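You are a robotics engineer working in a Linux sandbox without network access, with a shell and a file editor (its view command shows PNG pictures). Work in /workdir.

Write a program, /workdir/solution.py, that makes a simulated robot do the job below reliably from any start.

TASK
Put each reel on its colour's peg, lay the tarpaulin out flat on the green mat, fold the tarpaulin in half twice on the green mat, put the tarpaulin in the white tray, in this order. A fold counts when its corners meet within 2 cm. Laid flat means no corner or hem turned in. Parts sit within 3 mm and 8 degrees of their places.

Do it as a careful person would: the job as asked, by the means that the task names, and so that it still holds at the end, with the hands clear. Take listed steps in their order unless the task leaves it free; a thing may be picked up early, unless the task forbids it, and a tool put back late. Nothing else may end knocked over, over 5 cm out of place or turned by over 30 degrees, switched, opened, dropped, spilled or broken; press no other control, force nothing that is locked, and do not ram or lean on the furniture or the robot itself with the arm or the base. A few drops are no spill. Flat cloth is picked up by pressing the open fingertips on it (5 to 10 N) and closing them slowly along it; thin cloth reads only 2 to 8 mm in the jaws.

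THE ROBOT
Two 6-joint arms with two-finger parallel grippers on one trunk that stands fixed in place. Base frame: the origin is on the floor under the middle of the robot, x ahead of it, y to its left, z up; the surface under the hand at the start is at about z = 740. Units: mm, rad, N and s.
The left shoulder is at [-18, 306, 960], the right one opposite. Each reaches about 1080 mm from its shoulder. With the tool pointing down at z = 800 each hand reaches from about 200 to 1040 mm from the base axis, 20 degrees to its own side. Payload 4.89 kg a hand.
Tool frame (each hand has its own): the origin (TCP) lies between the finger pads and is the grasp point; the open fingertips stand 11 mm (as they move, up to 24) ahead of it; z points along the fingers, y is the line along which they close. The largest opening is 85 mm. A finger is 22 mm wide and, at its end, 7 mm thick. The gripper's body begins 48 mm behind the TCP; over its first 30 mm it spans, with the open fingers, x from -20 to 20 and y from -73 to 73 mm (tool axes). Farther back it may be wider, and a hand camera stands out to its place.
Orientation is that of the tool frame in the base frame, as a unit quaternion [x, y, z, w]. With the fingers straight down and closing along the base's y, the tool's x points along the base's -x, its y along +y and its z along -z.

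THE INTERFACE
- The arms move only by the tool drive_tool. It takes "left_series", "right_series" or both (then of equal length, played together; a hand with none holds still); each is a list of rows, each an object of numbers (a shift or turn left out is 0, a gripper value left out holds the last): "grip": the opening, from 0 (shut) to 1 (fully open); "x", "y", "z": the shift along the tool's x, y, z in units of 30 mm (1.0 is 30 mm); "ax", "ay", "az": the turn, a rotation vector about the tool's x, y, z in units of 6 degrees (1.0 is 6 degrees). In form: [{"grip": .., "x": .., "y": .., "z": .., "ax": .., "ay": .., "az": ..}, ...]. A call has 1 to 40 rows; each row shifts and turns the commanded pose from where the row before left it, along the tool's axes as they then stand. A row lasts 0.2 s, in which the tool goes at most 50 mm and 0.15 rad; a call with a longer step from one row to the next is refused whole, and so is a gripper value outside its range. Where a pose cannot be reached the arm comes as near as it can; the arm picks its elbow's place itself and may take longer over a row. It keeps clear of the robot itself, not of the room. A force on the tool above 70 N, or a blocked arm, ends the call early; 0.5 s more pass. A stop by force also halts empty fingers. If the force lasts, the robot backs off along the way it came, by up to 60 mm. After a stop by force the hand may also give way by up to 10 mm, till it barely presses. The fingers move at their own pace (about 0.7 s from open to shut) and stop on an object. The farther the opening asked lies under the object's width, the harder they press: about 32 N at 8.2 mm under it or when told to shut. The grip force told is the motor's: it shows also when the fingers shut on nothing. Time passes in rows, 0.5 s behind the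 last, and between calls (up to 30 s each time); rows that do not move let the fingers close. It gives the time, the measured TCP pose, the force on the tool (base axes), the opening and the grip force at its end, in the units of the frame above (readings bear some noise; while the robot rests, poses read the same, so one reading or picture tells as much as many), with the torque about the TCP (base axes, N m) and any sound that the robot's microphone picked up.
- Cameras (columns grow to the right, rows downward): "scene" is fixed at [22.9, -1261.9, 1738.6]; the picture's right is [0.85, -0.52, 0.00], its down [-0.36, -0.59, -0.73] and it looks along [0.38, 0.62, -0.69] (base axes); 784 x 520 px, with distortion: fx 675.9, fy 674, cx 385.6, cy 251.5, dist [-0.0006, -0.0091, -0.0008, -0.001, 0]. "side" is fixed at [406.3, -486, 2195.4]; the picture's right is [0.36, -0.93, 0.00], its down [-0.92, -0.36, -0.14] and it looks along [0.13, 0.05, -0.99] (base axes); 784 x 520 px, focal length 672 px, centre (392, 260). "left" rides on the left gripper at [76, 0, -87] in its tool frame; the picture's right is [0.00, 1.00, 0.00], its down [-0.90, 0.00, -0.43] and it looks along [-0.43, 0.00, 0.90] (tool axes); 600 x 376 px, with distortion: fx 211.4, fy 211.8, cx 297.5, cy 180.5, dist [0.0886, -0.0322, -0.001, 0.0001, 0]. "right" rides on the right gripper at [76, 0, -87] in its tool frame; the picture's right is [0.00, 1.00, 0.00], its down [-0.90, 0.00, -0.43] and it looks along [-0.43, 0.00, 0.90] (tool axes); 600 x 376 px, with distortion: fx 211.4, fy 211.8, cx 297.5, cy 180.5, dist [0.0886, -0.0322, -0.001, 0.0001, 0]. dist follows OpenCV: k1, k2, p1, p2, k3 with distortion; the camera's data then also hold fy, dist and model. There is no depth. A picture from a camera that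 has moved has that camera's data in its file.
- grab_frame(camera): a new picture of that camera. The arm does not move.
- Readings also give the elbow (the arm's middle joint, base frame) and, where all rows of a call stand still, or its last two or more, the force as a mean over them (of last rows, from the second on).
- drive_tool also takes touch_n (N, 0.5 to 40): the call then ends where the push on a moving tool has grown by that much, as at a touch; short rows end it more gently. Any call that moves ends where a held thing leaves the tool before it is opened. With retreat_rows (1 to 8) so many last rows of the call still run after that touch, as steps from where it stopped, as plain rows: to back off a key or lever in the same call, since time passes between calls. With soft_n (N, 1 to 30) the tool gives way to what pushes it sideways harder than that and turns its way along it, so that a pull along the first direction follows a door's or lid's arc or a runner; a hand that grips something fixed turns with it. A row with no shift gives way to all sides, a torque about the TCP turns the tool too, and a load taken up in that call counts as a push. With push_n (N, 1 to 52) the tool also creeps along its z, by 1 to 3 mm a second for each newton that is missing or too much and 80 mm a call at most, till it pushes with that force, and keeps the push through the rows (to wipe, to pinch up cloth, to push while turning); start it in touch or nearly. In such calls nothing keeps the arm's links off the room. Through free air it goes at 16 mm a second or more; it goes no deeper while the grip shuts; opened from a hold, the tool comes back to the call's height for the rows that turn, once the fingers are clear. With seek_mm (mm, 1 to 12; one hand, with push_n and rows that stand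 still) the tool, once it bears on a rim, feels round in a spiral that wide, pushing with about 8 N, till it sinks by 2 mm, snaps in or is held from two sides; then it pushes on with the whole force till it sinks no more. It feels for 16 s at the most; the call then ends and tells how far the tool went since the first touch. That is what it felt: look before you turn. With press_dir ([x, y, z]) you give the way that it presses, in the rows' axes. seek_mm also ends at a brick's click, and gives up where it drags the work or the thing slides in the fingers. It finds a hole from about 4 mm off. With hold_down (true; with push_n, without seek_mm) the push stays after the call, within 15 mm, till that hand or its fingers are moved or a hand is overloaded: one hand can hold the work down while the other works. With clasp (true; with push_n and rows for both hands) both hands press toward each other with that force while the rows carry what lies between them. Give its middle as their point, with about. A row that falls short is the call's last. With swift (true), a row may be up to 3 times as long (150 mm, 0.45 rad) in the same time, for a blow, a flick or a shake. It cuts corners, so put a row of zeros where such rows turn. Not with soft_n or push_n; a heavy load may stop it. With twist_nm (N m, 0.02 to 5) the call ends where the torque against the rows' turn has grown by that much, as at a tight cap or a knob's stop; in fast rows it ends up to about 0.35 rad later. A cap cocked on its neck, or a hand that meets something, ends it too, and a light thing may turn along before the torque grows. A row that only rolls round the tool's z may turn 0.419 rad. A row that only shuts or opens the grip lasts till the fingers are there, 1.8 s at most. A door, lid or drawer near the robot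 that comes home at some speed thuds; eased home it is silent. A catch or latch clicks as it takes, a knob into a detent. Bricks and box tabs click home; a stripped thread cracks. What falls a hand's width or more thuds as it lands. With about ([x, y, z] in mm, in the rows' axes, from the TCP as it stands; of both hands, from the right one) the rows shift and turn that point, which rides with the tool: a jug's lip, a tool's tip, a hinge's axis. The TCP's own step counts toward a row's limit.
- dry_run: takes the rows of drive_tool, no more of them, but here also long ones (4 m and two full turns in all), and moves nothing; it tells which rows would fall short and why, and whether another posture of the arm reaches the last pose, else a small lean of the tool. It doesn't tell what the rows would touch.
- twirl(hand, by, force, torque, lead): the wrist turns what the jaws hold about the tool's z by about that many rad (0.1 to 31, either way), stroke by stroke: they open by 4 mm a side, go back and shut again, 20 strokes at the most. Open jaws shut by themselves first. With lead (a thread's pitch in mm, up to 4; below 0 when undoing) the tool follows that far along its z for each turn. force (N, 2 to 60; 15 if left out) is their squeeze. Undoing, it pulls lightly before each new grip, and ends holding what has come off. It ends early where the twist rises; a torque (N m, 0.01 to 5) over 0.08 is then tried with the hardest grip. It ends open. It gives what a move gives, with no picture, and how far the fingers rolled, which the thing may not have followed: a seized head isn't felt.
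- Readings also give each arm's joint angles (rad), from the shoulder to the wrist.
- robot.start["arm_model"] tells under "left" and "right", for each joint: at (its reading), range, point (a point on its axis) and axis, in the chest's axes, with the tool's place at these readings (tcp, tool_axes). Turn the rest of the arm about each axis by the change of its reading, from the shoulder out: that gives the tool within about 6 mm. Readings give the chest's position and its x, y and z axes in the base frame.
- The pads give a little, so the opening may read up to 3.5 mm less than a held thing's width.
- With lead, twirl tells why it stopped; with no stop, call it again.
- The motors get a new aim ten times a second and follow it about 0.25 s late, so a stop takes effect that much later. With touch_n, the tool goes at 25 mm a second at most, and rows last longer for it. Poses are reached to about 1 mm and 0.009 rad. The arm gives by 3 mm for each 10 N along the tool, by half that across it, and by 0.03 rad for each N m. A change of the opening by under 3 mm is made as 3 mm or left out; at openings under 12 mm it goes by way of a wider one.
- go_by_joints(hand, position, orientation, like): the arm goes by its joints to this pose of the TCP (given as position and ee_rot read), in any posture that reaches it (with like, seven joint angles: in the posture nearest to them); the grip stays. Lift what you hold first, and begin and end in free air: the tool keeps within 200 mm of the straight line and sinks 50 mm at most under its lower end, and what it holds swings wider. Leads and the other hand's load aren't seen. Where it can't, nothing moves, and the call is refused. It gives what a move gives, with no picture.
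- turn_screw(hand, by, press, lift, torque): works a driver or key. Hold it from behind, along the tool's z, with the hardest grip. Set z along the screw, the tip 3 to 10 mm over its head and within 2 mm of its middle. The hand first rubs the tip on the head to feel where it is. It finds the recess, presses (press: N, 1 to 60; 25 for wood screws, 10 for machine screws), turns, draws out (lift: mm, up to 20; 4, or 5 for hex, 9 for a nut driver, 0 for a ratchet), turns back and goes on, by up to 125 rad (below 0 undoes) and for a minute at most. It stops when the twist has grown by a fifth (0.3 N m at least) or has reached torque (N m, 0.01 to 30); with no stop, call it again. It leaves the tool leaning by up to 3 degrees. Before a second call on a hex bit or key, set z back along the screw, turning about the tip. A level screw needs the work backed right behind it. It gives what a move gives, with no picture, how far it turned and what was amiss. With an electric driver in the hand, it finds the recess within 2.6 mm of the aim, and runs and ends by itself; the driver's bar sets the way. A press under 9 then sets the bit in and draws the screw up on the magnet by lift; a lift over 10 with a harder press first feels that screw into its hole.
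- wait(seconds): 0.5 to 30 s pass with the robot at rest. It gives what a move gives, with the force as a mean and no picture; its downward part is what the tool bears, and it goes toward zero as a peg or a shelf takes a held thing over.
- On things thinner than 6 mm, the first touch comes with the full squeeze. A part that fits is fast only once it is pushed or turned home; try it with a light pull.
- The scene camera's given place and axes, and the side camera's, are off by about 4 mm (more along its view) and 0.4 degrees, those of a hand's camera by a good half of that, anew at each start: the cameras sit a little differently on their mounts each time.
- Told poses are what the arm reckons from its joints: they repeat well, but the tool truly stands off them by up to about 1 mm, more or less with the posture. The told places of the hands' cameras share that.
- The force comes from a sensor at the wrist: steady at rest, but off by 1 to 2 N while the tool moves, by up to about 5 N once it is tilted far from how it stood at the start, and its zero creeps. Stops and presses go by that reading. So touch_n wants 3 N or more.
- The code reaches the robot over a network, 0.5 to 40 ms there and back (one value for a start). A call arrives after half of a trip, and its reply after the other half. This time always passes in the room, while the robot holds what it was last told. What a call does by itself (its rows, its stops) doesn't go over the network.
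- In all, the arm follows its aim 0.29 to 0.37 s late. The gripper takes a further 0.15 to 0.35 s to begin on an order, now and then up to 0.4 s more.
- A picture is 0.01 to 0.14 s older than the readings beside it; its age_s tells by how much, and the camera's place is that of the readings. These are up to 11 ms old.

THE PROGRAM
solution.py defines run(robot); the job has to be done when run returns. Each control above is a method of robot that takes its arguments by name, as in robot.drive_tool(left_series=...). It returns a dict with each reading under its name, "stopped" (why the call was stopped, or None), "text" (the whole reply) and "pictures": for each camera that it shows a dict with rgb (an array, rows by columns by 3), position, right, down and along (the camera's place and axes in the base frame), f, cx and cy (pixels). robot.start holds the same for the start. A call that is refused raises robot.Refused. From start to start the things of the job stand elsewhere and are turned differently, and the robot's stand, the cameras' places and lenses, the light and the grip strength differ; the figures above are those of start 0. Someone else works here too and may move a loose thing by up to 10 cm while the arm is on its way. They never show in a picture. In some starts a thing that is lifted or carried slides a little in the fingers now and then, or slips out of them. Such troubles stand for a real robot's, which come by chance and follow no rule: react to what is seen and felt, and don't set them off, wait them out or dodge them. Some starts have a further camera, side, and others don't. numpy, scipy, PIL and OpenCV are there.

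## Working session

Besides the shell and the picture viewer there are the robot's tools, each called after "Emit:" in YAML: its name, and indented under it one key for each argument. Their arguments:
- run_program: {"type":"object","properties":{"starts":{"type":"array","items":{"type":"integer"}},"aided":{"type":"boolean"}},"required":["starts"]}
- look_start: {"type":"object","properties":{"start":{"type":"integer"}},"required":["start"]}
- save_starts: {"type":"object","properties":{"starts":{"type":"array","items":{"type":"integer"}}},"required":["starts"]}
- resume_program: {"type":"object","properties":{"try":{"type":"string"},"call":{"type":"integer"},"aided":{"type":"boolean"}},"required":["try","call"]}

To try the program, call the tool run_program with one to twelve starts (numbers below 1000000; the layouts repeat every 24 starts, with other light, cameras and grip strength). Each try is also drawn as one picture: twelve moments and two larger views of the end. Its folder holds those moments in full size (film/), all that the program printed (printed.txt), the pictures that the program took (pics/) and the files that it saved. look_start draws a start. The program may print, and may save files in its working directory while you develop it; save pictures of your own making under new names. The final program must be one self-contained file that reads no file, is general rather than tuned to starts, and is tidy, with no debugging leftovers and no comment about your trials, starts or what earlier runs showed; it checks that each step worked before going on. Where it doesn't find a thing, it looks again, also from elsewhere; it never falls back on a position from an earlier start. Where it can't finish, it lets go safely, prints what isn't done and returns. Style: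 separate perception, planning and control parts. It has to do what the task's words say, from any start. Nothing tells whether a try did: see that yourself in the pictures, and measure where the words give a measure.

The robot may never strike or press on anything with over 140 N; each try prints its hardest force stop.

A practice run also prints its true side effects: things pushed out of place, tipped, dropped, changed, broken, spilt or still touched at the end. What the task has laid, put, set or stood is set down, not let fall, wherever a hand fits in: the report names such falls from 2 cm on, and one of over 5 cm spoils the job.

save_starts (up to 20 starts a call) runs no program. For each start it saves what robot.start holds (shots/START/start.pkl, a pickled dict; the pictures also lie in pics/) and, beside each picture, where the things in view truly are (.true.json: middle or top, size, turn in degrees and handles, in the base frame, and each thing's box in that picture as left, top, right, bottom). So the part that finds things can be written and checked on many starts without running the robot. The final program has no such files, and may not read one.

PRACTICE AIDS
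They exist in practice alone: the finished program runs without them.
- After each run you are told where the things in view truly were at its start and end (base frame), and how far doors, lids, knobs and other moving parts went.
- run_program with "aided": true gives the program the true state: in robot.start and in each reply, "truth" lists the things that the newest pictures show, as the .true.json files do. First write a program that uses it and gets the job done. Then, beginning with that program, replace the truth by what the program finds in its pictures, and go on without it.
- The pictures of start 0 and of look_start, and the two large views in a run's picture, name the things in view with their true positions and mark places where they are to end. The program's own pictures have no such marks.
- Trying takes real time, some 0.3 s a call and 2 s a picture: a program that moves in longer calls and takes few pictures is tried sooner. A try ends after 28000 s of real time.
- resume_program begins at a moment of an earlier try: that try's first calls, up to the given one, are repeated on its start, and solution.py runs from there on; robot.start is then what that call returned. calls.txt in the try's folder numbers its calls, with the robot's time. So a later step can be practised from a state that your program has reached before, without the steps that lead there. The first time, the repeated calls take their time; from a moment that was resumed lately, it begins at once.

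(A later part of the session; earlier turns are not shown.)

Emit:
run_program:
  starts: [964,254,970,972,975,978,979,961,967,976,973,966]
  aided: true

```text
start 964: the program ran to its end; ended at 568 s after 318 calls; force stops 0; side effects: none; picture: runs/053_start964/film.png
truly, at the start (base frame, mm): red strap reel middle [800.0, 205.0, 755.0], turned 14.0 degrees; yellow strap reel middle [726.0, 212.0, 755.0], turned -153.0 degrees; green strap reel middle [841.0, 105.0, 755.0], turned 78.0 degrees; black strap reel middle [631.0, 281.0, 755.0], turned 128.0 degrees; tarpaulin middle [714.0, 602.0, 741.0], its own corners [[901.0, 741.0, 738.0], [541.0, 741.0, 739.0], [532.0, 471.0, 744.0], [893.0, 472.0, 743.0]], 100% lying open; green mat top [710.0, 290.0, 742.0], turned -90.0 degrees; white tray top [753.0, -45.0, 745.0], turned -90.0 degrees; white tray middle [715.0, -45.0, 758.0], turned -90.0 degrees; spare servo middle [632.0, -205.0, 750.0], turned -82.0 degrees; bearing packet middle [740.0, -205.0, 749.0], turned -96.0 degrees; spares box left front ear middle [625.0, -287.0, 741.0], turned to -0.0 degrees (shut 90.0, open 0.0); spares box left side middle [714.0, -287.0, 741.0], turned to -0.0 degrees (shut 90.0, open 0.0)
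truly, at the end (base frame, mm): red strap reel middle [591.0, 29.0, 758.0], turned 15.0 degrees; yellow strap reel middle [590.0, -20.0, 758.0], turned -170.0 degrees; green strap reel middle [590.0, -70.0, 758.0], turned 75.0 degrees; black strap reel middle [591.0, -118.0, 758.0], turned 129.0 degrees; tarpaulin middle [522.0, 184.0, 741.0], its own corners [[477.0, 278.0, 721.0], [479.0, 272.0, 722.0], [486.0, 276.0, 729.0], [496.0, 267.0, 738.0]], 21% lying open; green mat top [710.0, 290.0, 742.0], turned -90.0 degrees; white tray top [753.0, -45.0, 745.0], turned -90.0 degrees; spare servo middle [632.0, -205.0, 750.0], turned -82.0 degrees; spares box left front ear middle [625.0, -287.0, 741.0], turned to -0.0 degrees (shut 90.0, open 0.0)
truly, parts that move: spares box left front ear turns from 90 (shut) to 0 (open) degrees: -0 at the start, -0 to -0 on the way, -0 at the end; spares box left side turns from 90 (shut) to 0 (open) degrees: -0 at the start, -0 to -0 on the way, -0 at the end; spares box inner wall turns from 90 (shut) to 0 (open) degrees: -0 at the start, -0 to -0 on the way, -0 at the end; spares box wall top turns from 90 (shut) to 0 (open) degrees: -0 at the start, -0 to -0 on the way, -0 at the end; spares box front wall turns from 90 (shut) to 0 (open) degrees: -0 at the start, -0 to -0 on the way, -0 at the end; spares box left back ear turns from 90 (shut) to 0 (open) degrees: 0 at the start, 0 to 0 on the way, 0 at the end; spares box left lid wing turns from 90 (shut) to 0 (open) degrees: 0 at the start, 0 to 0 on the way, 0 at the end; spares box right front ear turns from 90 (shut) to 0 (open) degrees: -0 at the start, -0 to -0 on the way, -0 at the end
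The yellow reel: stopped in row 5 (left hand): the held thing left the tool; the commanded pose is now the measured one.
The fingers did not hold the whole hem.
Stopped: its hem does not come to lie along the table's edge.
Not done: the tarpaulin in the tray.

start 254: the program ran to its end; ended at 547 s after 313 calls; force stops 0; side effects: none; picture: runs/053_start254/film.png
truly, at the start (base frame, mm): red strap reel middle [715.0, -22.0, 755.0], turned -157.0 degrees; yellow strap reel middle [448.0, 1.0, 755.0], turned 14.0 degrees; green strap reel middle [564.0, 137.0, 755.0], turned -129.0 degrees; black strap reel middle [570.0, 60.0, 755.0], turned -123.0 degrees; tarpaulin middle [517.0, 470.0, 741.0], its own corners [[692.0, 598.0, 719.0], [354.0, 599.0, 764.0], [335.0, 341.0, 741.0], [695.0, 341.0, 744.0]], 100% lying open; green mat top [560.0, 140.0, 742.0], turned -90.0 degrees; white tray top [603.0, -195.0, 745.0], turned -90.0 degrees; white tray middle [565.0, -195.0, 758.0], turned -90.0 degrees; bearing packet middle [590.0, -355.0, 749.0], turned -96.0 degrees; spare servo middle [482.0, -355.0, 750.0], turned -82.0 degrees; spares box left side middle [564.0, -437.0, 741.0], turned to -0.0 degrees (shut 90.0, open 0.0); spares box left front ear middle [475.0, -437.0, 741.0], turned to -0.0 degrees (shut 90.0, open 0.0); spares box left back ear middle [652.0, -437.0, 741.0], turned to 0.0 degrees (shut 90.0, open 0.0)
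truly, at the end (base frame, mm): red strap reel middle [440.0, -121.0, 758.0], turned -165.0 degrees; yellow strap reel middle [440.0, -171.0, 758.0], turned 15.0 degrees; green strap reel middle [440.0, -220.0, 758.0], turned -129.0 degrees; black strap reel middle [441.0, -268.0, 758.0], turned -123.0 degrees; tarpaulin middle [602.0, -199.0, 751.0], its own corners [[542.0, -107.0, 750.0], [539.0, -115.0, 750.0], [536.0, -118.0, 748.0], [552.0, -113.0, 746.0]], 26% lying open; green mat top [560.0, 140.0, 742.0], turned -90.0 degrees; white tray top [603.0, -195.0, 745.0], turned -90.0 degrees; spares box left front ear middle [475.0, -437.0, 741.0], turned to -0.0 degrees (shut 90.0, open 0.0); spares box front wall middle [475.0, -550.0, 741.0], turned to -0.0 degrees (shut 90.0, open 0.0); spares box wall top middle [445.0, -550.0, 741.0], turned to -0.0 degrees (shut 90.0, open 0.0); spare servo middle [482.0, -355.0, 750.0], turned -82.0 degrees; spares box inner wall middle [416.0, -550.0, 741.0], turned to -0.0 degrees (shut 90.0, open 0.0); spares box left side middle [564.0, -437.0, 741.0], turned to -0.0 degrees (shut 90.0, open 0.0); spares box middle [564.0, -550.0, 741.0], turned -90.0 degrees; bearing packet middle [590.0, -355.0, 749.0], turned -96.0 degrees; spares box left back ear middle [652.0, -437.0, 741.0], turned to 0.0 degrees (shut 90.0, open 0.0)
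truly, parts that move: spares box left side turns from 90 (shut) to 0 (open) degrees: -0 at the start, -0 to -0 on the way, -0 at the end; spares box left front ear turns from 90 (shut) to 0 (open) degrees: -0 at the start, -0 to -0 on the way, -0 at the end; spares box left back ear turns from 90 (shut) to 0 (open) degrees: 0 at the start, 0 to 0 on the way, 0 at the end; spares box inner wall turns from 90 (shut) to 0 (open) degrees: -0 at the start, -0 to -0 on the way, -0 at the end; spares box wall top turns from 90 (shut) to 0 (open) degrees: -0 at the start, -0 to -0 on the way, -0 at the end; spares box front wall turns from 90 (shut) to 0 (open) degrees: -0 at the start, -0 to -0 on the way, -0 at the end; spares box left lid wing turns from 90 (shut) to 0 (open) degrees: 0 at the start, 0 to 0 on the way, 0 at the end; spares box right front ear turns from 90 (shut) to 0 (open) degrees: -0 at the start, -0 to -0 on the way, -0 at the end
The red reel: stopped in row 15 (left hand): the held thing left the tool; the commanded pose is now the measured one.
Done.

start 970: the program ran to its end; ended at 550 s after 290 calls; force stops 0; side effects: none; picture: runs/053_start970/film.png
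truly, at the start (base frame, mm): red strap reel middle [689.0, 93.0, 755.0], turned 13.0 degrees; yellow strap reel middle [779.0, 223.0, 755.0], turned -94.0 degrees; green strap reel middle [794.0, 128.0, 755.0], turned 144.0 degrees; black strap reel middle [714.0, 148.0, 755.0], turned -67.0 degrees; tarpaulin middle [719.0, 521.0, 741.0], its own corners [[893.0, 642.0, 715.0], [558.0, 648.0, 764.0], [538.0, 392.0, 745.0], [899.0, 396.0, 743.0]], 98% lying open; green mat top [710.0, 190.0, 742.0], turned -90.0 degrees; white tray top [753.0, -145.0, 745.0], turned -90.0 degrees; white tray middle [715.0, -145.0, 758.0], turned -90.0 degrees; spare servo middle [632.0, -305.0, 750.0], turned -82.0 degrees; bearing packet middle [740.0, -305.0, 749.0], turned -96.0 degrees; spares box left front ear middle [625.0, -387.0, 741.0], turned to -0.0 degrees (shut 90.0, open 0.0)
truly, at the end (base frame, mm): red strap reel middle [589.0, -71.0, 758.0], turned 14.0 degrees; yellow strap reel middle [590.0, -121.0, 758.0], turned -95.0 degrees; green strap reel middle [590.0, -170.0, 758.0], turned 131.0 degrees; black strap reel middle [590.0, -218.0, 758.0], turned -68.0 degrees; tarpaulin middle [747.0, -154.0, 755.0], its own corners [[686.0, -61.0, 762.0], [688.0, -67.0, 755.0], [713.0, -78.0, 746.0], [759.0, -179.0, 746.0]], 24% lying open; green mat top [710.0, 190.0, 742.0], turned -90.0 degrees; white tray top [753.0, -145.0, 745.0], turned -90.0 degrees; spare servo middle [632.0, -305.0, 750.0], turned -82.0 degrees; spares box left front ear middle [625.0, -387.0, 741.0], turned to -0.0 degrees (shut 90.0, open 0.0); spares box inner wall middle [566.0, -500.0, 741.0], turned to -0.0 degrees (shut 90.0, open 0.0); spares box wall top middle [595.0, -500.0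, 741.0], turned to -0.0 degrees (shut 90.0, open 0.0); spares box front wall middle [625.0, -500.0, 741.0], turned to -0.0 degrees (shut 90.0, open 0.0); spares box left side middle [714.0, -387.0, 741.0], turned to -0.0 degrees (shut 90.0, open 0.0); bearing packet middle [740.0, -305.0, 749.0], turned -96.0 degrees; spares box middle [714.0, -500.0, 741.0], turned -90.0 degrees; white tray middle [715.0, -145.0, 758.0], turned -90.0 degrees
truly, parts that move: spares box left front ear turns from 90 (shut) to 0 (open) degrees: -0 at the start, -0 to -0 on the way, -0 at the end; spares box left side turns from 90 (shut) to 0 (open) degrees: -0 at the start, -0 to -0 on the way, -0 at the end; spares box inner wall turns from 90 (shut) to 0 (open) degrees: -0 at the start, -0 to -0 on the way, -0 at the end; spares box wall top turns from 90 (shut) to 0 (open) degrees: -0 at the start, -0 to -0 on the way, -0 at the end; spares box front wall turns from 90 (shut) to 0 (open) degrees: -0 at the start, -0 to -0 on the way, -0 at the end; spares box left back ear turns from 90 (shut) to 0 (open) degrees: 0 at the start, 0 to 0 on the way, 0 at the end; spares box left lid wing turns from 90 (shut) to 0 (open) degrees: 0 at the start, 0 to 0 on the way, 0 at the end; spares box right front ear turns from 90 (shut) to 0 (open) degrees: -0 at the start, -0 to -0 on the way, -0 at the end
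Done.

start 972: the program ran to its end; ended at 523 s after 285 calls; force stops 0; side effects: tarp on the floor; picture: runs/053_start972/film.png
truly, at the start (base frame, mm): red strap reel middle [735.0, 169.0, 755.0], turned 51.0 degrees; yellow strap reel middle [609.0, 237.0, 755.0], turned 33.0 degrees; green strap reel middle [682.0, 66.0, 755.0], turned -76.0 degrees; black strap reel middle [787.0, 250.0, 755.0], turned -178.0 degrees; tarpaulin middle [662.0, 552.0, 741.0], its own corners [[811.0, 699.0, 718.0], [475.0, 661.0, 724.0], [504.0, 394.0, 742.0], [860.0, 456.0, 742.0]], 100% lying open; green mat top [710.0, 240.0, 742.0], turned -90.0 degrees; white tray top [753.0, -95.0, 745.0], turned -90.0 degrees; white tray middle [715.0, -95.0, 758.0], turned -90.0 degrees; spare servo middle [632.0, -255.0, 750.0], turned -82.0 degrees; bearing packet middle [740.0, -255.0, 749.0], turned -96.0 degrees; spares box left front ear middle [625.0, -337.0, 741.0], turned to -0.0 degrees (shut 90.0, open 0.0)
truly, at the end (base frame, mm): red strap reel middle [589.0, -22.0, 758.0], turned 51.0 degrees; yellow strap reel middle [589.0, -71.0, 758.0], turned 34.0 degrees; green strap reel middle [589.0, -120.0, 758.0], turned -76.0 degrees; black strap reel middle [590.0, -170.0, 758.0], turned -178.0 degrees; tarpaulin middle [488.0, 131.0, 11.0], its own corners [[568.0, 181.0, 3.0], [484.0, 264.0, 1.0], [552.0, 168.0, 1.0], [564.0, 173.0, 2.0]], 28% lying open; green mat top [710.0, 240.0, 742.0], turned -90.0 degrees; white tray top [753.0, -95.0, 745.0], turned -90.0 degrees; spare servo middle [632.0, -255.0, 750.0], turned -82.0 degrees
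truly, parts that move: spares box left front ear turns from 90 (shut) to 0 (open) degrees: -0 at the start, -0 to -0 on the way, -0 at the end; spares box inner wall turns from 90 (shut) to 0 (open) degrees: -0 at the start, -0 to -0 on the way, -0 at the end; spares box left side turns from 90 (shut) to 0 (open) degrees: -0 at the start, -0 to -0 on the way, -0 at the end; spares box wall top turns from 90 (shut) to 0 (open) degrees: -0 at the start, -0 to -0 on the way, -0 at the end; spares box front wall turns from 90 (shut) to 0 (open) degrees: -0 at the start, -0 to -0 on the way, -0 at the end; spares box left back ear turns from 90 (shut) to 0 (open) degrees: 0 at the start, 0 to 0 on the way, 0 at the end; spares box left lid wing turns from 90 (shut) to 0 (open) degrees: 0 at the start, 0 to 0 on the way, 0 at the end; spares box right front ear turns from 90 (shut) to 0 (open) degrees: -0 at the start, -0 to -0 on the way, -0 at the end
The fingers did not hold the whole hem.
Stopped: the tarpaulin was not found.
Not done: the tarpaulin in the tray.

start 975: the program ran to its end; ended at 481 s after 254 calls; force stops 0; side effects: none; picture: runs/053_start975/film.png
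truly, at the start (base frame, mm): red strap reel middle [836.0, 151.0, 755.0], turned -28.0 degrees; yellow strap reel middle [623.0, 167.0, 755.0], turned -74.0 degrees; green strap reel middle [830.0, 97.0, 755.0], turned 173.0 degrees; black strap reel middle [626.0, 89.0, 755.0], turned 114.0 degrees; tarpaulin middle [727.0, 562.0, 741.0], its own corners [[910.0, 693.0, 727.0], [557.0, 699.0, 739.0], [545.0, 437.0, 745.0], [905.0, 431.0, 741.0]], 100% lying open; green mat top [710.0, 240.0, 742.0], turned -90.0 degrees; white tray top [753.0, -95.0, 745.0], turned -90.0 degrees; white tray middle [715.0, -95.0, 758.0], turned -90.0 degrees; spare servo middle [632.0, -255.0, 750.0], turned -82.0 degrees; bearing packet middle [740.0, -255.0, 749.0], turned -96.0 degrees; spares box left front ear middle [625.0, -337.0, 741.0], turned to -0.0 degrees (shut 90.0, open 0.0); spares box left side middle [714.0, -337.0, 741.0], turned to -0.0 degrees (shut 90.0, open 0.0); spares box left back ear middle [802.0, -337.0, 741.0], turned to 0.0 degrees (shut 90.0, open 0.0); spares box inner wall middle [566.0, -450.0, 741.0], turned to -0.0 degrees (shut 90.0, open 0.0); spares box wall top middle [595.0, -450.0, 741.0], turned to -0.0 degrees (shut 90.0, open 0.0); spares box front wall middle [625.0, -450.0, 741.0], turned to -0.0 degrees (shut 90.0, open 0.0)
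truly, at the end (base frame, mm): red strap reel middle [590.0, -22.0, 758.0], turned -28.0 degrees; yellow strap reel middle [591.0, -70.0, 758.0], turned -74.0 degrees; green strap reel middle [590.0, -120.0, 758.0], turned 173.0 degrees; black strap reel middle [590.0, -168.0, 758.0], turned 114.0 degrees; tarpaulin middle [535.0, 130.0, 744.0], its own corners [[479.0, 227.0, 727.0], [480.0, 217.0, 728.0], [479.0, 217.0, 726.0], [558.0, 126.0, 743.0]], 24% lying open; green mat top [710.0, 240.0, 742.0], turned -90.0 degrees; white tray top [753.0, -95.0, 745.0], turned -90.0 degrees
truly, parts that move: spares box left front ear turns from 90 (shut) to 0 (open) degrees: -0 at the start, -0 to -0 on the way, -0 at the end; spares box left side turns from 90 (shut) to 0 (open) degrees: -0 at the start, -0 to -0 on the way, -0 at the end; spares box left back ear turns from 90 (shut) to 0 (open) degrees: 0 at the start, 0 to 0 on the way, 0 at the end; spares box inner wall turns from 90 (shut) to 0 (open) degrees: -0 at the start, -0 to -0 on the way, -0 at the end; spares box wall top turns from 90 (shut) to 0 (open) degrees: -0 at the start, -0 to -0 on the way, -0 at the end; spares box front wall turns from 90 (shut) to 0 (open) degrees: -0 at the start, -0 to -0 on the way, -0 at the end; spares box left lid wing turns from 90 (shut) to 0 (open) degrees: 0 at the start, 0 to 0 on the way, 0 at the end; spares box right front ear turns from 90 (shut) to 0 (open) degrees: -0 at the start, -0 to -0 on the way, -0 at the end
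The fingers did not hold the whole hem.
The fingers did not hold the whole hem.
The fingers did not hold the whole hem.
Stopped: the fingers got no hold of its hem.
Not done: the tarpaulin in the tray.

start 978: the program ran to its end; ended at 434 s after 244 calls; force stops 0; side effects: tarp on the floor; picture: runs/053_start978/film.png
truly, at the start (base frame, mm): red strap reel middle [677.0, 11.0, 755.0], turned -164.0 degrees; yellow strap reel middle [828.0, 92.0, 755.0], turned -38.0 degrees; green strap reel middle [839.0, -38.0, 755.0], turned -46.0 degrees; black strap reel middle [705.0, 187.0, 755.0], turned -73.0 degrees; tarpaulin middle [768.0, 454.0, 741.0], its own corners [[971.0, 567.0, 741.0], [628.0, 599.0, 763.0], [570.0, 350.0, 744.0], [927.0, 301.0, 741.0]], 100% lying open; green mat top [710.0, 140.0, 742.0], turned -90.0 degrees; white tray top [753.0, -195.0, 745.0], turned -90.0 degrees; white tray middle [715.0, -195.0, 758.0], turned -90.0 degrees; spare servo middle [632.0, -355.0, 750.0], turned -82.0 degrees
truly, at the end (base frame, mm): red strap reel middle [591.0, -122.0, 758.0], turned -169.0 degrees; yellow strap reel middle [591.0, -171.0, 758.0], turned -45.0 degrees; green strap reel middle [590.0, -220.0, 758.0], turned 76.0 degrees; black strap reel middle [591.0, -269.0, 758.0], turned -74.0 degrees; tarpaulin middle [506.0, 25.0, 23.0], its own corners [[476.0, 31.0, 1.0], [478.0, 19.0, 5.0], [549.0, 43.0, 1.0], [526.0, 65.0, 1.0]], 19% lying open; green mat top [710.0, 140.0, 742.0], turned -90.0 degrees; white tray top [753.0, -195.0, 745.0], turned -90.0 degrees; spare servo middle [632.0, -355.0, 750.0], turned -82.0 degrees; spares box left front ear middle [625.0, -437.0, 741.0], turned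 to -0.0 degrees (shut 90.0, open 0.0); spares box inner wall middle [566.0, -550.0, 741.0], turned to -0.0 degrees (shut 90.0, open 0.0); spares box wall top middle [595.0, -550.0, 741.0], turned to -0.0 degrees (shut 90.0, open 0.0); spares box front wall middle [625.0, -550.0, 741.0], turned to -0.0 degrees (shut 90.0, open 0.0); spares box left side middle [714.0, -437.0, 741.0], turned to -0.0 degrees (shut 90.0, open 0.0); bearing packet middle [740.0, -355.0, 749.0], turned -96.0 degrees; spares box middle [714.0, -550.0, 741.0], turned -90.0 degrees; white tray middle [715.0, -195.0, 758.0], turned -90.0 degrees
truly, parts that move: spares box left front ear turns from 90 (shut) to 0 (open) degrees: -0 at the start, -0 to -0 on the way, -0 at the end; spares box left side turns from 90 (shut) to 0 (open) degrees: -0 at the start, -0 to -0 on the way, -0 at the end; spares box inner wall turns from 90 (shut) to 0 (open) degrees: -0 at the start, -0 to -0 on the way, -0 at the end; spares box wall top turns from 90 (shut) to 0 (open) degrees: -0 at the start, -0 to -0 on the way, -0 at the end; spares box front wall turns from 90 (shut) to 0 (open) degrees: -0 at the start, -0 to -0 on the way, -0 at the end; spares box left back ear turns from 90 (shut) to 0 (open) degrees: 0 at the start, 0 to 0 on the way, 0 at the end; spares box left lid wing turns from 90 (shut) to 0 (open) degrees: 0 at the start, 0 to 0 on the way, 0 at the end; spares box right front ear turns from 90 (shut) to 0 (open) degrees: -0 at the start, -0 to -0 on the way, -0 at the end
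The green reel: stopped in row 15 (right hand): the held thing left the tool; the commanded pose is now the measured one.
The green reel: stopped in row 6 (left hand): the held thing left the tool; the commanded pose is now the measured one.
Stopped: the tarpaulin was not found.
Not done: the tarpaulin in the tray.

start 979: the program ran to its end; ended at 325 s after 182 calls; force stops 0; side effects: tarp on the floor; picture: runs/053_start979/film.png
truly, at the start (base frame, mm): red strap reel middle [573.0, 73.0, 755.0], turned 102.0 degrees; yellow strap reel middle [522.0, 12.0, 755.0], turned -11.0 degrees; green strap reel middle [492.0, 238.0, 755.0], turned -25.0 degrees; black strap reel middle [655.0, 44.0, 755.0], turned -24.0 degrees; tarpaulin middle [563.0, 463.0, 741.0], its own corners [[750.0, 596.0, 731.0], [396.0, 599.0, 744.0], [381.0, 337.0, 745.0], [739.0, 331.0, 743.0]], 100% lying open; green mat top [560.0, 140.0, 742.0], turned -90.0 degrees; white tray top [603.0, -195.0, 745.0], turned -90.0 degrees; white tray middle [565.0, -195.0, 758.0], turned -90.0 degrees; bearing packet middle [590.0, -355.0, 749.0], turned -96.0 degrees; spare servo middle [482.0, -355.0, 750.0], turned -82.0 degrees; spares box left back ear middle [652.0, -437.0, 741.0], turned to 0.0 degrees (shut 90.0, open 0.0); spares box left side middle [564.0, -437.0, 741.0], turned to -0.0 degrees (shut 90.0, open 0.0); spares box left lid wing middle [742.0, -447.0, 741.0], turned to 0.0 degrees (shut 90.0, open 0.0); spares box left front ear middle [475.0, -437.0, 741.0], turned to -0.0 degrees (shut 90.0, open 0.0)
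truly, at the end (base frame, mm): red strap reel middle [439.0, -122.0, 758.0], turned 103.0 degrees; yellow strap reel middle [440.0, -171.0, 758.0], turned -11.0 degrees; green strap reel middle [440.0, -220.0, 758.0], turned -25.0 degrees; black strap reel middle [439.0, -269.0, 758.0], turned -23.0 degrees; tarpaulin middle [349.0, 33.0, 15.0], its own corners [[273.0, 2.0, 1.0], [286.0, -1.0, 1.0], [327.0, -27.0, 2.0], [352.0, 7.0, 1.0]], 23% lying open; green mat top [560.0, 140.0, 742.0], turned -90.0 degrees; white tray top [603.0, -195.0, 745.0], turned -90.0 degrees; spare servo middle [482.0, -355.0, 750.0], turned -82.0 degrees; spares box left front ear middle [475.0, -437.0, 741.0], turned to -0.0 degrees (shut 90.0, open 0.0); bearing packet middle [590.0, -355.0, 749.0], turned -96.0 degrees; spares box left side middle [564.0, -437.0, 741.0], turned to -0.0 degrees (shut 90.0, open 0.0); spares box front wall middle [475.0, -550.0, 741.0], turned to -0.0 degrees (shut 90.0, open 0.0); spares box wall top middle [445.0, -550.0, 741.0], turned to -0.0 degrees (shut 90.0, open 0.0); spares box inner wall middle [416.0, -550.0, 741.0], turned to -0.0 degrees (shut 90.0, open 0.0); spares box left back ear middle [652.0, -437.0, 741.0], turned to 0.0 degrees (shut 90.0, open 0.0); white tray middle [565.0, -195.0, 758.0], turned -90.0 degrees
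truly, parts that move: spares box left back ear turns from 90 (shut) to 0 (open) degrees: 0 at the start, 0 to 0 on the way, 0 at the end; spares box left side turns from 90 (shut) to 0 (open) degrees: -0 at the start, -0 to -0 on the way, -0 at the end; spares box left lid wing turns from 90 (shut) to 0 (open) degrees: 0 at the start, 0 to 0 on the way, 0 at the end; spares box left front ear turns from 90 (shut) to 0 (open) degrees: -0 at the start, -0 to -0 on the way, -0 at the end; spares box inner wall turns from 90 (shut) to 0 (open) degrees: -0 at the start, -0 to -0 on the way, -0 at the end; spares box wall top turns from 90 (shut) to 0 (open) degrees: -0 at the start, -0 to -0 on the way, -0 at the end; spares box front wall turns from 90 (shut) to 0 (open) degrees: -0 at the start, -0 to -0 on the way, -0 at the end; spares box right front ear turns from 90 (shut) to 0 (open) degrees: -0 at the start, -0 to -0 on the way, -0 at the end
Stopped: the tarpaulin was not found.
Not done: the tarpaulin in the tray.

start 961: the program ran to its end; ended at 336 s after 185 calls; force stops 0; side effects: tarp on the floor; picture: runs/053_start961/film.png
truly, at the start (base frame, mm): red strap reel middle [747.0, 151.0, 755.0], turned 56.0 degrees; yellow strap reel middle [865.0, 43.0, 755.0], turned 118.0 degrees; green strap reel middle [790.0, 273.0, 755.0], turned -120.0 degrees; black strap reel middle [780.0, 67.0, 755.0], turned -90.0 degrees; tarpaulin middle [736.0, 522.0, 741.0], its own corners [[909.0, 647.0, 710.0], [563.0, 647.0, 757.0], [560.0, 387.0, 742.0], [919.0, 401.0, 743.0]], 98% lying open; green mat top [760.0, 190.0, 742.0], turned -90.0 degrees; white tray top [803.0, -145.0, 745.0], turned -90.0 degrees; white tray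 middle [765.0, -145.0, 758.0], turned -90.0 degrees; spare servo middle [682.0, -305.0, 750.0], turned -82.0 degrees; bearing packet middle [790.0, -305.0, 749.0], turned -96.0 degrees; spares box left front ear middle [675.0, -387.0, 741.0], turned to -0.0 degrees (shut 90.0, open 0.0); spares box left side middle [764.0, -387.0, 741.0], turned to -0.0 degrees (shut 90.0, open 0.0)
truly, at the end (base frame, mm): red strap reel middle [640.0, -72.0, 758.0], turned 55.0 degrees; yellow strap reel middle [640.0, -121.0, 758.0], turned 118.0 degrees; green strap reel middle [639.0, -169.0, 758.0], turned -122.0 degrees; black strap reel middle [640.0, -219.0, 758.0], turned -90.0 degrees; tarpaulin middle [554.0, 88.0, 22.0], its own corners [[554.0, 107.0, 1.0], [562.0, 95.0, 1.0], [627.0, 109.0, 1.0], [619.0, 167.0, 1.0]], 23% lying open; green mat top [760.0, 190.0, 742.0], turned -90.0 degrees; white tray top [803.0, -145.0, 745.0], turned -90.0 degrees; spare servo middle [682.0, -305.0, 750.0], turned -82.0 degrees
truly, parts that move: spares box left front ear turns from 90 (shut) to 0 (open) degrees: -0 at the start, -0 to -0 on the way, -0 at the end; spares box left side turns from 90 (shut) to 0 (open) degrees: -0 at the start, -0 to -0 on the way, -0 at the end; spares box inner wall turns from 90 (shut) to 0 (open) degrees: -0 at the start, -0 to -0 on the way, -0 at the end; spares box wall top turns from 90 (shut) to 0 (open) degrees: -0 at the start, -0 to -0 on the way, -0 at the end; spares box front wall turns from 90 (shut) to 0 (open) degrees: -0 at the start, -0 to -0 on the way, -0 at the end; spares box left back ear turns from 90 (shut) to 0 (open) degrees: 0 at the start, 0 to 0 on the way, 0 at the end; spares box left lid wing turns from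 90 (shut) to 0 (open) degrees: 0 at the start, 0 to 0 on the way, 0 at the end; spares box right front ear turns from 90 (shut) to 0 (open) degrees: -0 at the start, -0 to -0 on the way, -0 at the end
Stopped: the tarpaulin was not found.
Not done: the tarpaulin in the tray.

start 967: the program ran to its end; ended at 447 s after 243 calls; force stops 0; side effects: tarp on the floor; picture: runs/053_start967/film.png
truly, at the start (base frame, mm): red strap reel middle [814.0, 46.0, 755.0], turned 126.0 degrees; yellow strap reel middle [698.0, 188.0, 755.0], turned 93.0 degrees; green strap reel middle [709.0, 120.0, 755.0], turned 126.0 degrees; black strap reel middle [641.0, 100.0, 755.0], turned -12.0 degrees; tarpaulin middle [796.0, 516.0, 741.0], its own corners [[959.0, 640.0, 723.0], [620.0, 648.0, 740.0], [621.0, 378.0, 744.0], [980.0, 396.0, 741.0]], 100% lying open; green mat top [760.0, 190.0, 742.0], turned -90.0 degrees; white tray top [803.0, -145.0, 745.0], turned -90.0 degrees; white tray middle [765.0, -145.0, 758.0], turned -90.0 degrees; spare servo middle [682.0, -305.0, 750.0], turned -82.0 degrees; bearing packet middle [790.0, -305.0, 749.0], turned -96.0 degrees; spares box left front ear middle [675.0, -387.0, 741.0], turned to -0.0 degrees (shut 90.0, open 0.0); spares box left side middle [764.0, -387.0, 741.0], turned to -0.0 degrees (shut 90.0, open 0.0)
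truly, at the end (base frame, mm): red strap reel middle [641.0, -72.0, 758.0], turned 126.0 degrees; yellow strap reel middle [640.0, -120.0, 758.0], turned 105.0 degrees; green strap reel middle [641.0, -170.0, 758.0], turned 127.0 degrees; black strap reel middle [640.0, -219.0, 758.0], turned 17.0 degrees; tarpaulin middle [594.0, 91.0, 13.0], its own corners [[566.0, 128.0, 1.0], [558.0, 123.0, 3.0], [624.0, 183.0, 1.0], [620.0, 191.0, 2.0]], 27% lying open; green mat top [760.0, 190.0, 742.0], turned -90.0 degrees; white tray top [803.0, -145.0, 745.0], turned -90.0 degrees; spare servo middle [682.0, -305.0, 750.0], turned -82.0 degrees
truly, parts that move: spares box left front ear turns from 90 (shut) to 0 (open) degrees: -0 at the start, -0 to -0 on the way, -0 at the end; spares box left side turns from 90 (shut) to 0 (open) degrees: -0 at the start, -0 to -0 on the way, -0 at the end; spares box inner wall turns from 90 (shut) to 0 (open) degrees: -0 at the start, -0 to -0 on the way, -0 at the end; spares box wall top turns from 90 (shut) to 0 (open) degrees: -0 at the start, -0 to -0 on the way, -0 at the end; spares box front wall turns from 90 (shut) to 0 (open) degrees: -0 at the start, -0 to -0 on the way, -0 at the end; spares box left back ear turns from 90 (shut) to 0 (open) degrees: 0 at the start, 0 to 0 on the way, 0 at the end; spares box left lid wing turns from 90 (shut) to 0 (open) degrees: 0 at the start, 0 to 0 on the way, 0 at the end
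The yellow reel: stopped in row 4 (left hand): the held thing left the tool; the commanded pose is now the measured one.
Stopped: the tarpaulin was not found.
Not done: the tarpaulin in the tray.

start 976: the program ran to its end; ended at 519 s after 270 calls; force stops 0; side effects: none; picture: runs/053_start976/film.png
truly, at the start (base frame, mm): red strap reel middle [829.0, 114.0, 755.0], turned 149.0 degrees; yellow strap reel middle [649.0, -10.0, 755.0], turned -109.0 degrees; green strap reel middle [747.0, -5.0, 755.0], turned 124.0 degrees; black strap reel middle [575.0, 95.0, 755.0], turned -16.0 degrees; tarpaulin middle [711.0, 473.0, 742.0], its own corners [[890.0, 599.0, 762.0], [541.0, 599.0, 761.0], [530.0, 343.0, 745.0], [891.0, 347.0, 743.0]], 99% lying open; green mat top [710.0, 140.0, 742.0], turned -90.0 degrees; white tray top [753.0, -195.0, 745.0], turned -90.0 degrees; white tray middle [715.0, -195.0, 758.0], turned -90.0 degrees; spare servo middle [632.0, -355.0, 750.0], turned -82.0 degrees; bearing packet middle [740.0, -355.0, 749.0], turned -96.0 degrees
truly, at the end (base frame, mm): red strap reel middle [589.0, -121.0, 758.0], turned 149.0 degrees; yellow strap reel middle [590.0, -171.0, 758.0], turned -109.0 degrees; green strap reel middle [589.0, -220.0, 758.0], turned 125.0 degrees; black strap reel middle [589.0, -269.0, 758.0], turned -16.0 degrees; tarpaulin middle [760.0, -204.0, 757.0], its own corners [[696.0, -105.0, 760.0], [697.0, -115.0, 758.0], [704.0, -125.0, 746.0], [782.0, -224.0, 746.0]], 25% lying open; green mat top [710.0, 140.0, 742.0], turned -90.0 degrees; white tray top [753.0, -195.0, 745.0], turned -90.0 degrees; spares box inner wall middle [566.0, -550.0, 741.0], turned to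 -0.0 degrees (shut 90.0, open 0.0); spares box left front ear middle [625.0, -437.0, 741.0], turned to -0.0 degrees (shut 90.0, open 0.0); spare servo middle [632.0, -355.0, 750.0], turned -82.0 degrees; spares box wall top middle [595.0, -550.0, 741.0], turned to -0.0 degrees (shut 90.0, open 0.0); spares box front wall middle [625.0, -550.0, 741.0], turned to -0.0 degrees (shut 90.0, open 0.0); spares box left side middle [714.0, -437.0, 741.0], turned to -0.0 degrees (shut 90.0, open 0.0); spares box middle [714.0, -550.0, 741.0], turned -90.0 degrees; spares box right front ear middle [625.0, -663.0, 741.0], turned to -0.0 degrees (shut 90.0, open 0.0); bearing packet middle [740.0, -355.0, 749.0], turned -96.0 degrees
truly, parts that move: spares box left front ear turns from 90 (shut) to 0 (open) degrees: -0 at the start, -0 to -0 on the way, -0 at the end; spares box left side turns from 90 (shut) to 0 (open) degrees: -0 at the start, -0 to -0 on the way, -0 at the end; spares box inner wall turns from 90 (shut) to 0 (open) degrees: -0 at the start, -0 to -0 on the way, -0 at the end; spares box wall top turns from 90 (shut) to 0 (open) degrees: -0 at the start, -0 to -0 on the way, -0 at the end; spares box front wall turns from 90 (shut) to 0 (open) degrees: -0 at the start, -0 to -0 on the way, -0 at the end; spares box left back ear turns from 90 (shut) to 0 (open) degrees: 0 at the start, 0 to 0 on the way, 0 at the end; spares box left lid wing turns from 90 (shut) to 0 (open) degrees: 0 at the start, 0 to 0 on the way, 0 at the end; spares box right front ear turns from 90 (shut) to 0 (open) degrees: -0 at the start, -0 to -0 on the way, -0 at the end
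Done.

start 973: the program ran to its end; ended at 504 s after 271 calls; force stops 0; side effects: none; picture: runs/053_start973/film.png
truly, at the start (base frame, mm): red strap reel middle [660.0, 205.0, 755.0], turned 90.0 degrees; yellow strap reel middle [652.0, 109.0, 755.0], turned -106.0 degrees; green strap reel middle [771.0, 179.0, 755.0], turned -19.0 degrees; black strap reel middle [606.0, 184.0, 755.0], turned 129.0 degrees; tarpaulin middle [683.0, 506.0, 741.0], its own corners [[875.0, 639.0, 739.0], [516.0, 649.0, 744.0], [497.0, 382.0, 744.0], [857.0, 369.0, 741.0]], 100% lying open; green mat top [660.0, 190.0, 742.0], turned -90.0 degrees; white tray top [703.0, -145.0, 745.0], turned -90.0 degrees; white tray middle [665.0, -145.0, 758.0], turned -90.0 degrees; spare servo middle [582.0, -305.0, 750.0], turned -82.0 degrees; bearing packet middle [690.0, -305.0, 749.0], turned -96.0 degrees
truly, at the end (base frame, mm): red strap reel middle [540.0, -73.0, 758.0], turned 91.0 degrees; yellow strap reel middle [540.0, -121.0, 758.0], turned -106.0 degrees; green strap reel middle [540.0, -171.0, 758.0], turned -18.0 degrees; black strap reel middle [540.0, -219.0, 758.0], turned 174.0 degrees; tarpaulin middle [710.0, -152.0, 752.0], its own corners [[651.0, -53.0, 749.0], [653.0, -60.0, 748.0], [655.0, -57.0, 747.0], [745.0, -180.0, 746.0]], 26% lying open; green mat top [660.0, 190.0, 742.0], turned -90.0 degrees; white tray top [703.0, -145.0, 745.0], turned -90.0 degrees; spare servo middle [582.0, -305.0, 750.0], turned -82.0 degrees; spares box left front ear middle [575.0, -387.0, 741.0], turned to -0.0 degrees (shut 90.0, open 0.0); spares box inner wall middle [516.0, -500.0, 741.0], turned to -0.0 degrees (shut 90.0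, open 0.0); spares box wall top middle [545.0, -500.0, 741.0], turned to -0.0 degrees (shut 90.0, open 0.0); spares box front wall middle [575.0, -500.0, 741.0], turned to -0.0 degrees (shut 90.0, open 0.0); spares box left side middle [664.0, -387.0, 741.0], turned to -0.0 degrees (shut 90.0, open 0.0); bearing packet middle [690.0, -305.0, 749.0], turned -96.0 degrees; white tray middle [665.0, -145.0, 758.0], turned -90.0 degrees; spares box middle [664.0, -500.0, 741.0], turned -90.0 degrees
truly, parts that move: spares box left front ear turns from 90 (shut) to 0 (open) degrees: -0 at the start, -0 to -0 on the way, -0 at the end; spares box left side turns from 90 (shut) to 0 (open) degrees: -0 at the start, -0 to -0 on the way, -0 at the end; spares box inner wall turns from 90 (shut) to 0 (open) degrees: -0 at the start, -0 to -0 on the way, -0 at the end; spares box wall top turns from 90 (shut) to 0 (open) degrees: -0 at the start, -0 to -0 on the way, -0 at the end; spares box front wall turns from 90 (shut) to 0 (open) degrees: -0 at the start, -0 to -0 on the way, -0 at the end; spares box left back ear turns from 90 (shut) to 0 (open) degrees: 0 at the start, 0 to 0 on the way, 0 at the end; spares box left lid wing turns from 90 (shut) to 0 (open) degrees: 0 at the start, 0 to 0 on the way, 0 at the end; spares box right front ear turns from 90 (shut) to 0 (open) degrees: -0 at the start, -0 to -0 on the way, -0 at the end
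Done.

start 966: the program ran to its end; ended at 552 s after 305 calls; force stops 0; side effects: none; picture: runs/053_start966/film.png
truly, at the start (base frame, mm): red strap reel middle [785.0, 91.0, 755.0], turned -55.0 degrees; yellow strap reel middle [732.0, 235.0, 755.0], turned -132.0 degrees; green strap reel middle [707.0, 154.0, 755.0], turned -127.0 degrees; black strap reel middle [874.0, 143.0, 755.0], turned -52.0 degrees; tarpaulin middle [765.0, 554.0, 741.0], its own corners [[952.0, 693.0, 736.0], [592.0, 693.0, 737.0], [583.0, 423.0, 744.0], [944.0, 424.0, 743.0]], 100% lying open; green mat top [760.0, 240.0, 742.0], turned -90.0 degrees; white tray top [803.0, -95.0, 745.0], turned -90.0 degrees; white tray middle [765.0, -95.0, 758.0], turned -90.0 degrees; spare servo middle [682.0, -255.0, 750.0], turned -82.0 degrees
truly, at the end (base frame, mm): red strap reel middle [639.0, -21.0, 758.0], turned -45.0 degrees; yellow strap reel middle [639.0, -70.0, 758.0], turned -132.0 degrees; green strap reel middle [639.0, -120.0, 758.0], turned -127.0 degrees; black strap reel middle [640.0, -168.0, 758.0], turned -52.0 degrees; tarpaulin middle [807.0, -96.0, 752.0], its own corners [[741.0, -7.0, 758.0], [740.0, -19.0, 759.0], [737.0, -20.0, 753.0], [750.0, -19.0, 746.0]], 26% lying open; green mat top [760.0, 240.0, 742.0], turned -90.0 degrees; white tray top [803.0, -95.0, 745.0], turned -90.0 degrees; spare servo middle [682.0, -255.0, 750.0], turned -82.0 degrees; spares box left front ear middle [675.0, -337.0, 741.0], turned to -0.0 degrees (shut 90.0, open 0.0); spares box inner wall middle [616.0, -450.0, 741.0], turned to -0.0 degrees (shut 90.0, open 0.0); spares box wall top middle [645.0, -450.0, 741.0], turned to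 -0.0 degrees (shut 90.0, open 0.0); spares box front wall middle [675.0, -450.0, 741.0], turned to -0.0 degrees (shut 90.0, open 0.0); spares box left side middle [764.0, -337.0, 741.0], turned to -0.0 degrees (shut 90.0, open 0.0)
truly, parts that move: spares box left front ear turns from 90 (shut) to 0 (open) degrees: -0 at the start, -0 to -0 on the way, -0 at the end; spares box left side turns from 90 (shut) to 0 (open) degrees: -0 at the start, -0 to -0 on the way, -0 at the end; spares box inner wall turns from 90 (shut) to 0 (open) degrees: -0 at the start, -0 to -0 on the way, -0 at the end; spares box wall top turns from 90 (shut) to 0 (open) degrees: -0 at the start, -0 to -0 on the way, -0 at the end; spares box front wall turns from 90 (shut) to 0 (open) degrees: -0 at the start, -0 to -0 on the way, -0 at the end; spares box left back ear turns from 90 (shut) to 0 (open) degrees: 0 at the start, 0 to 0 on the way, 0 at the end; spares box left lid wing turns from 90 (shut) to 0 (open) degrees: 0 at the start, 0 to 0 on the way, 0 at the end; spares box back wall turns from 90 (shut) to 0 (open) degrees: -0 at the start, -0 to -0 on the way, -0 at the end
The red reel: it slipped out of the fingers.
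The red reel: stopped in row 8 (left hand): the held thing left the tool; the commanded pose is now the measured one.
Done.
```

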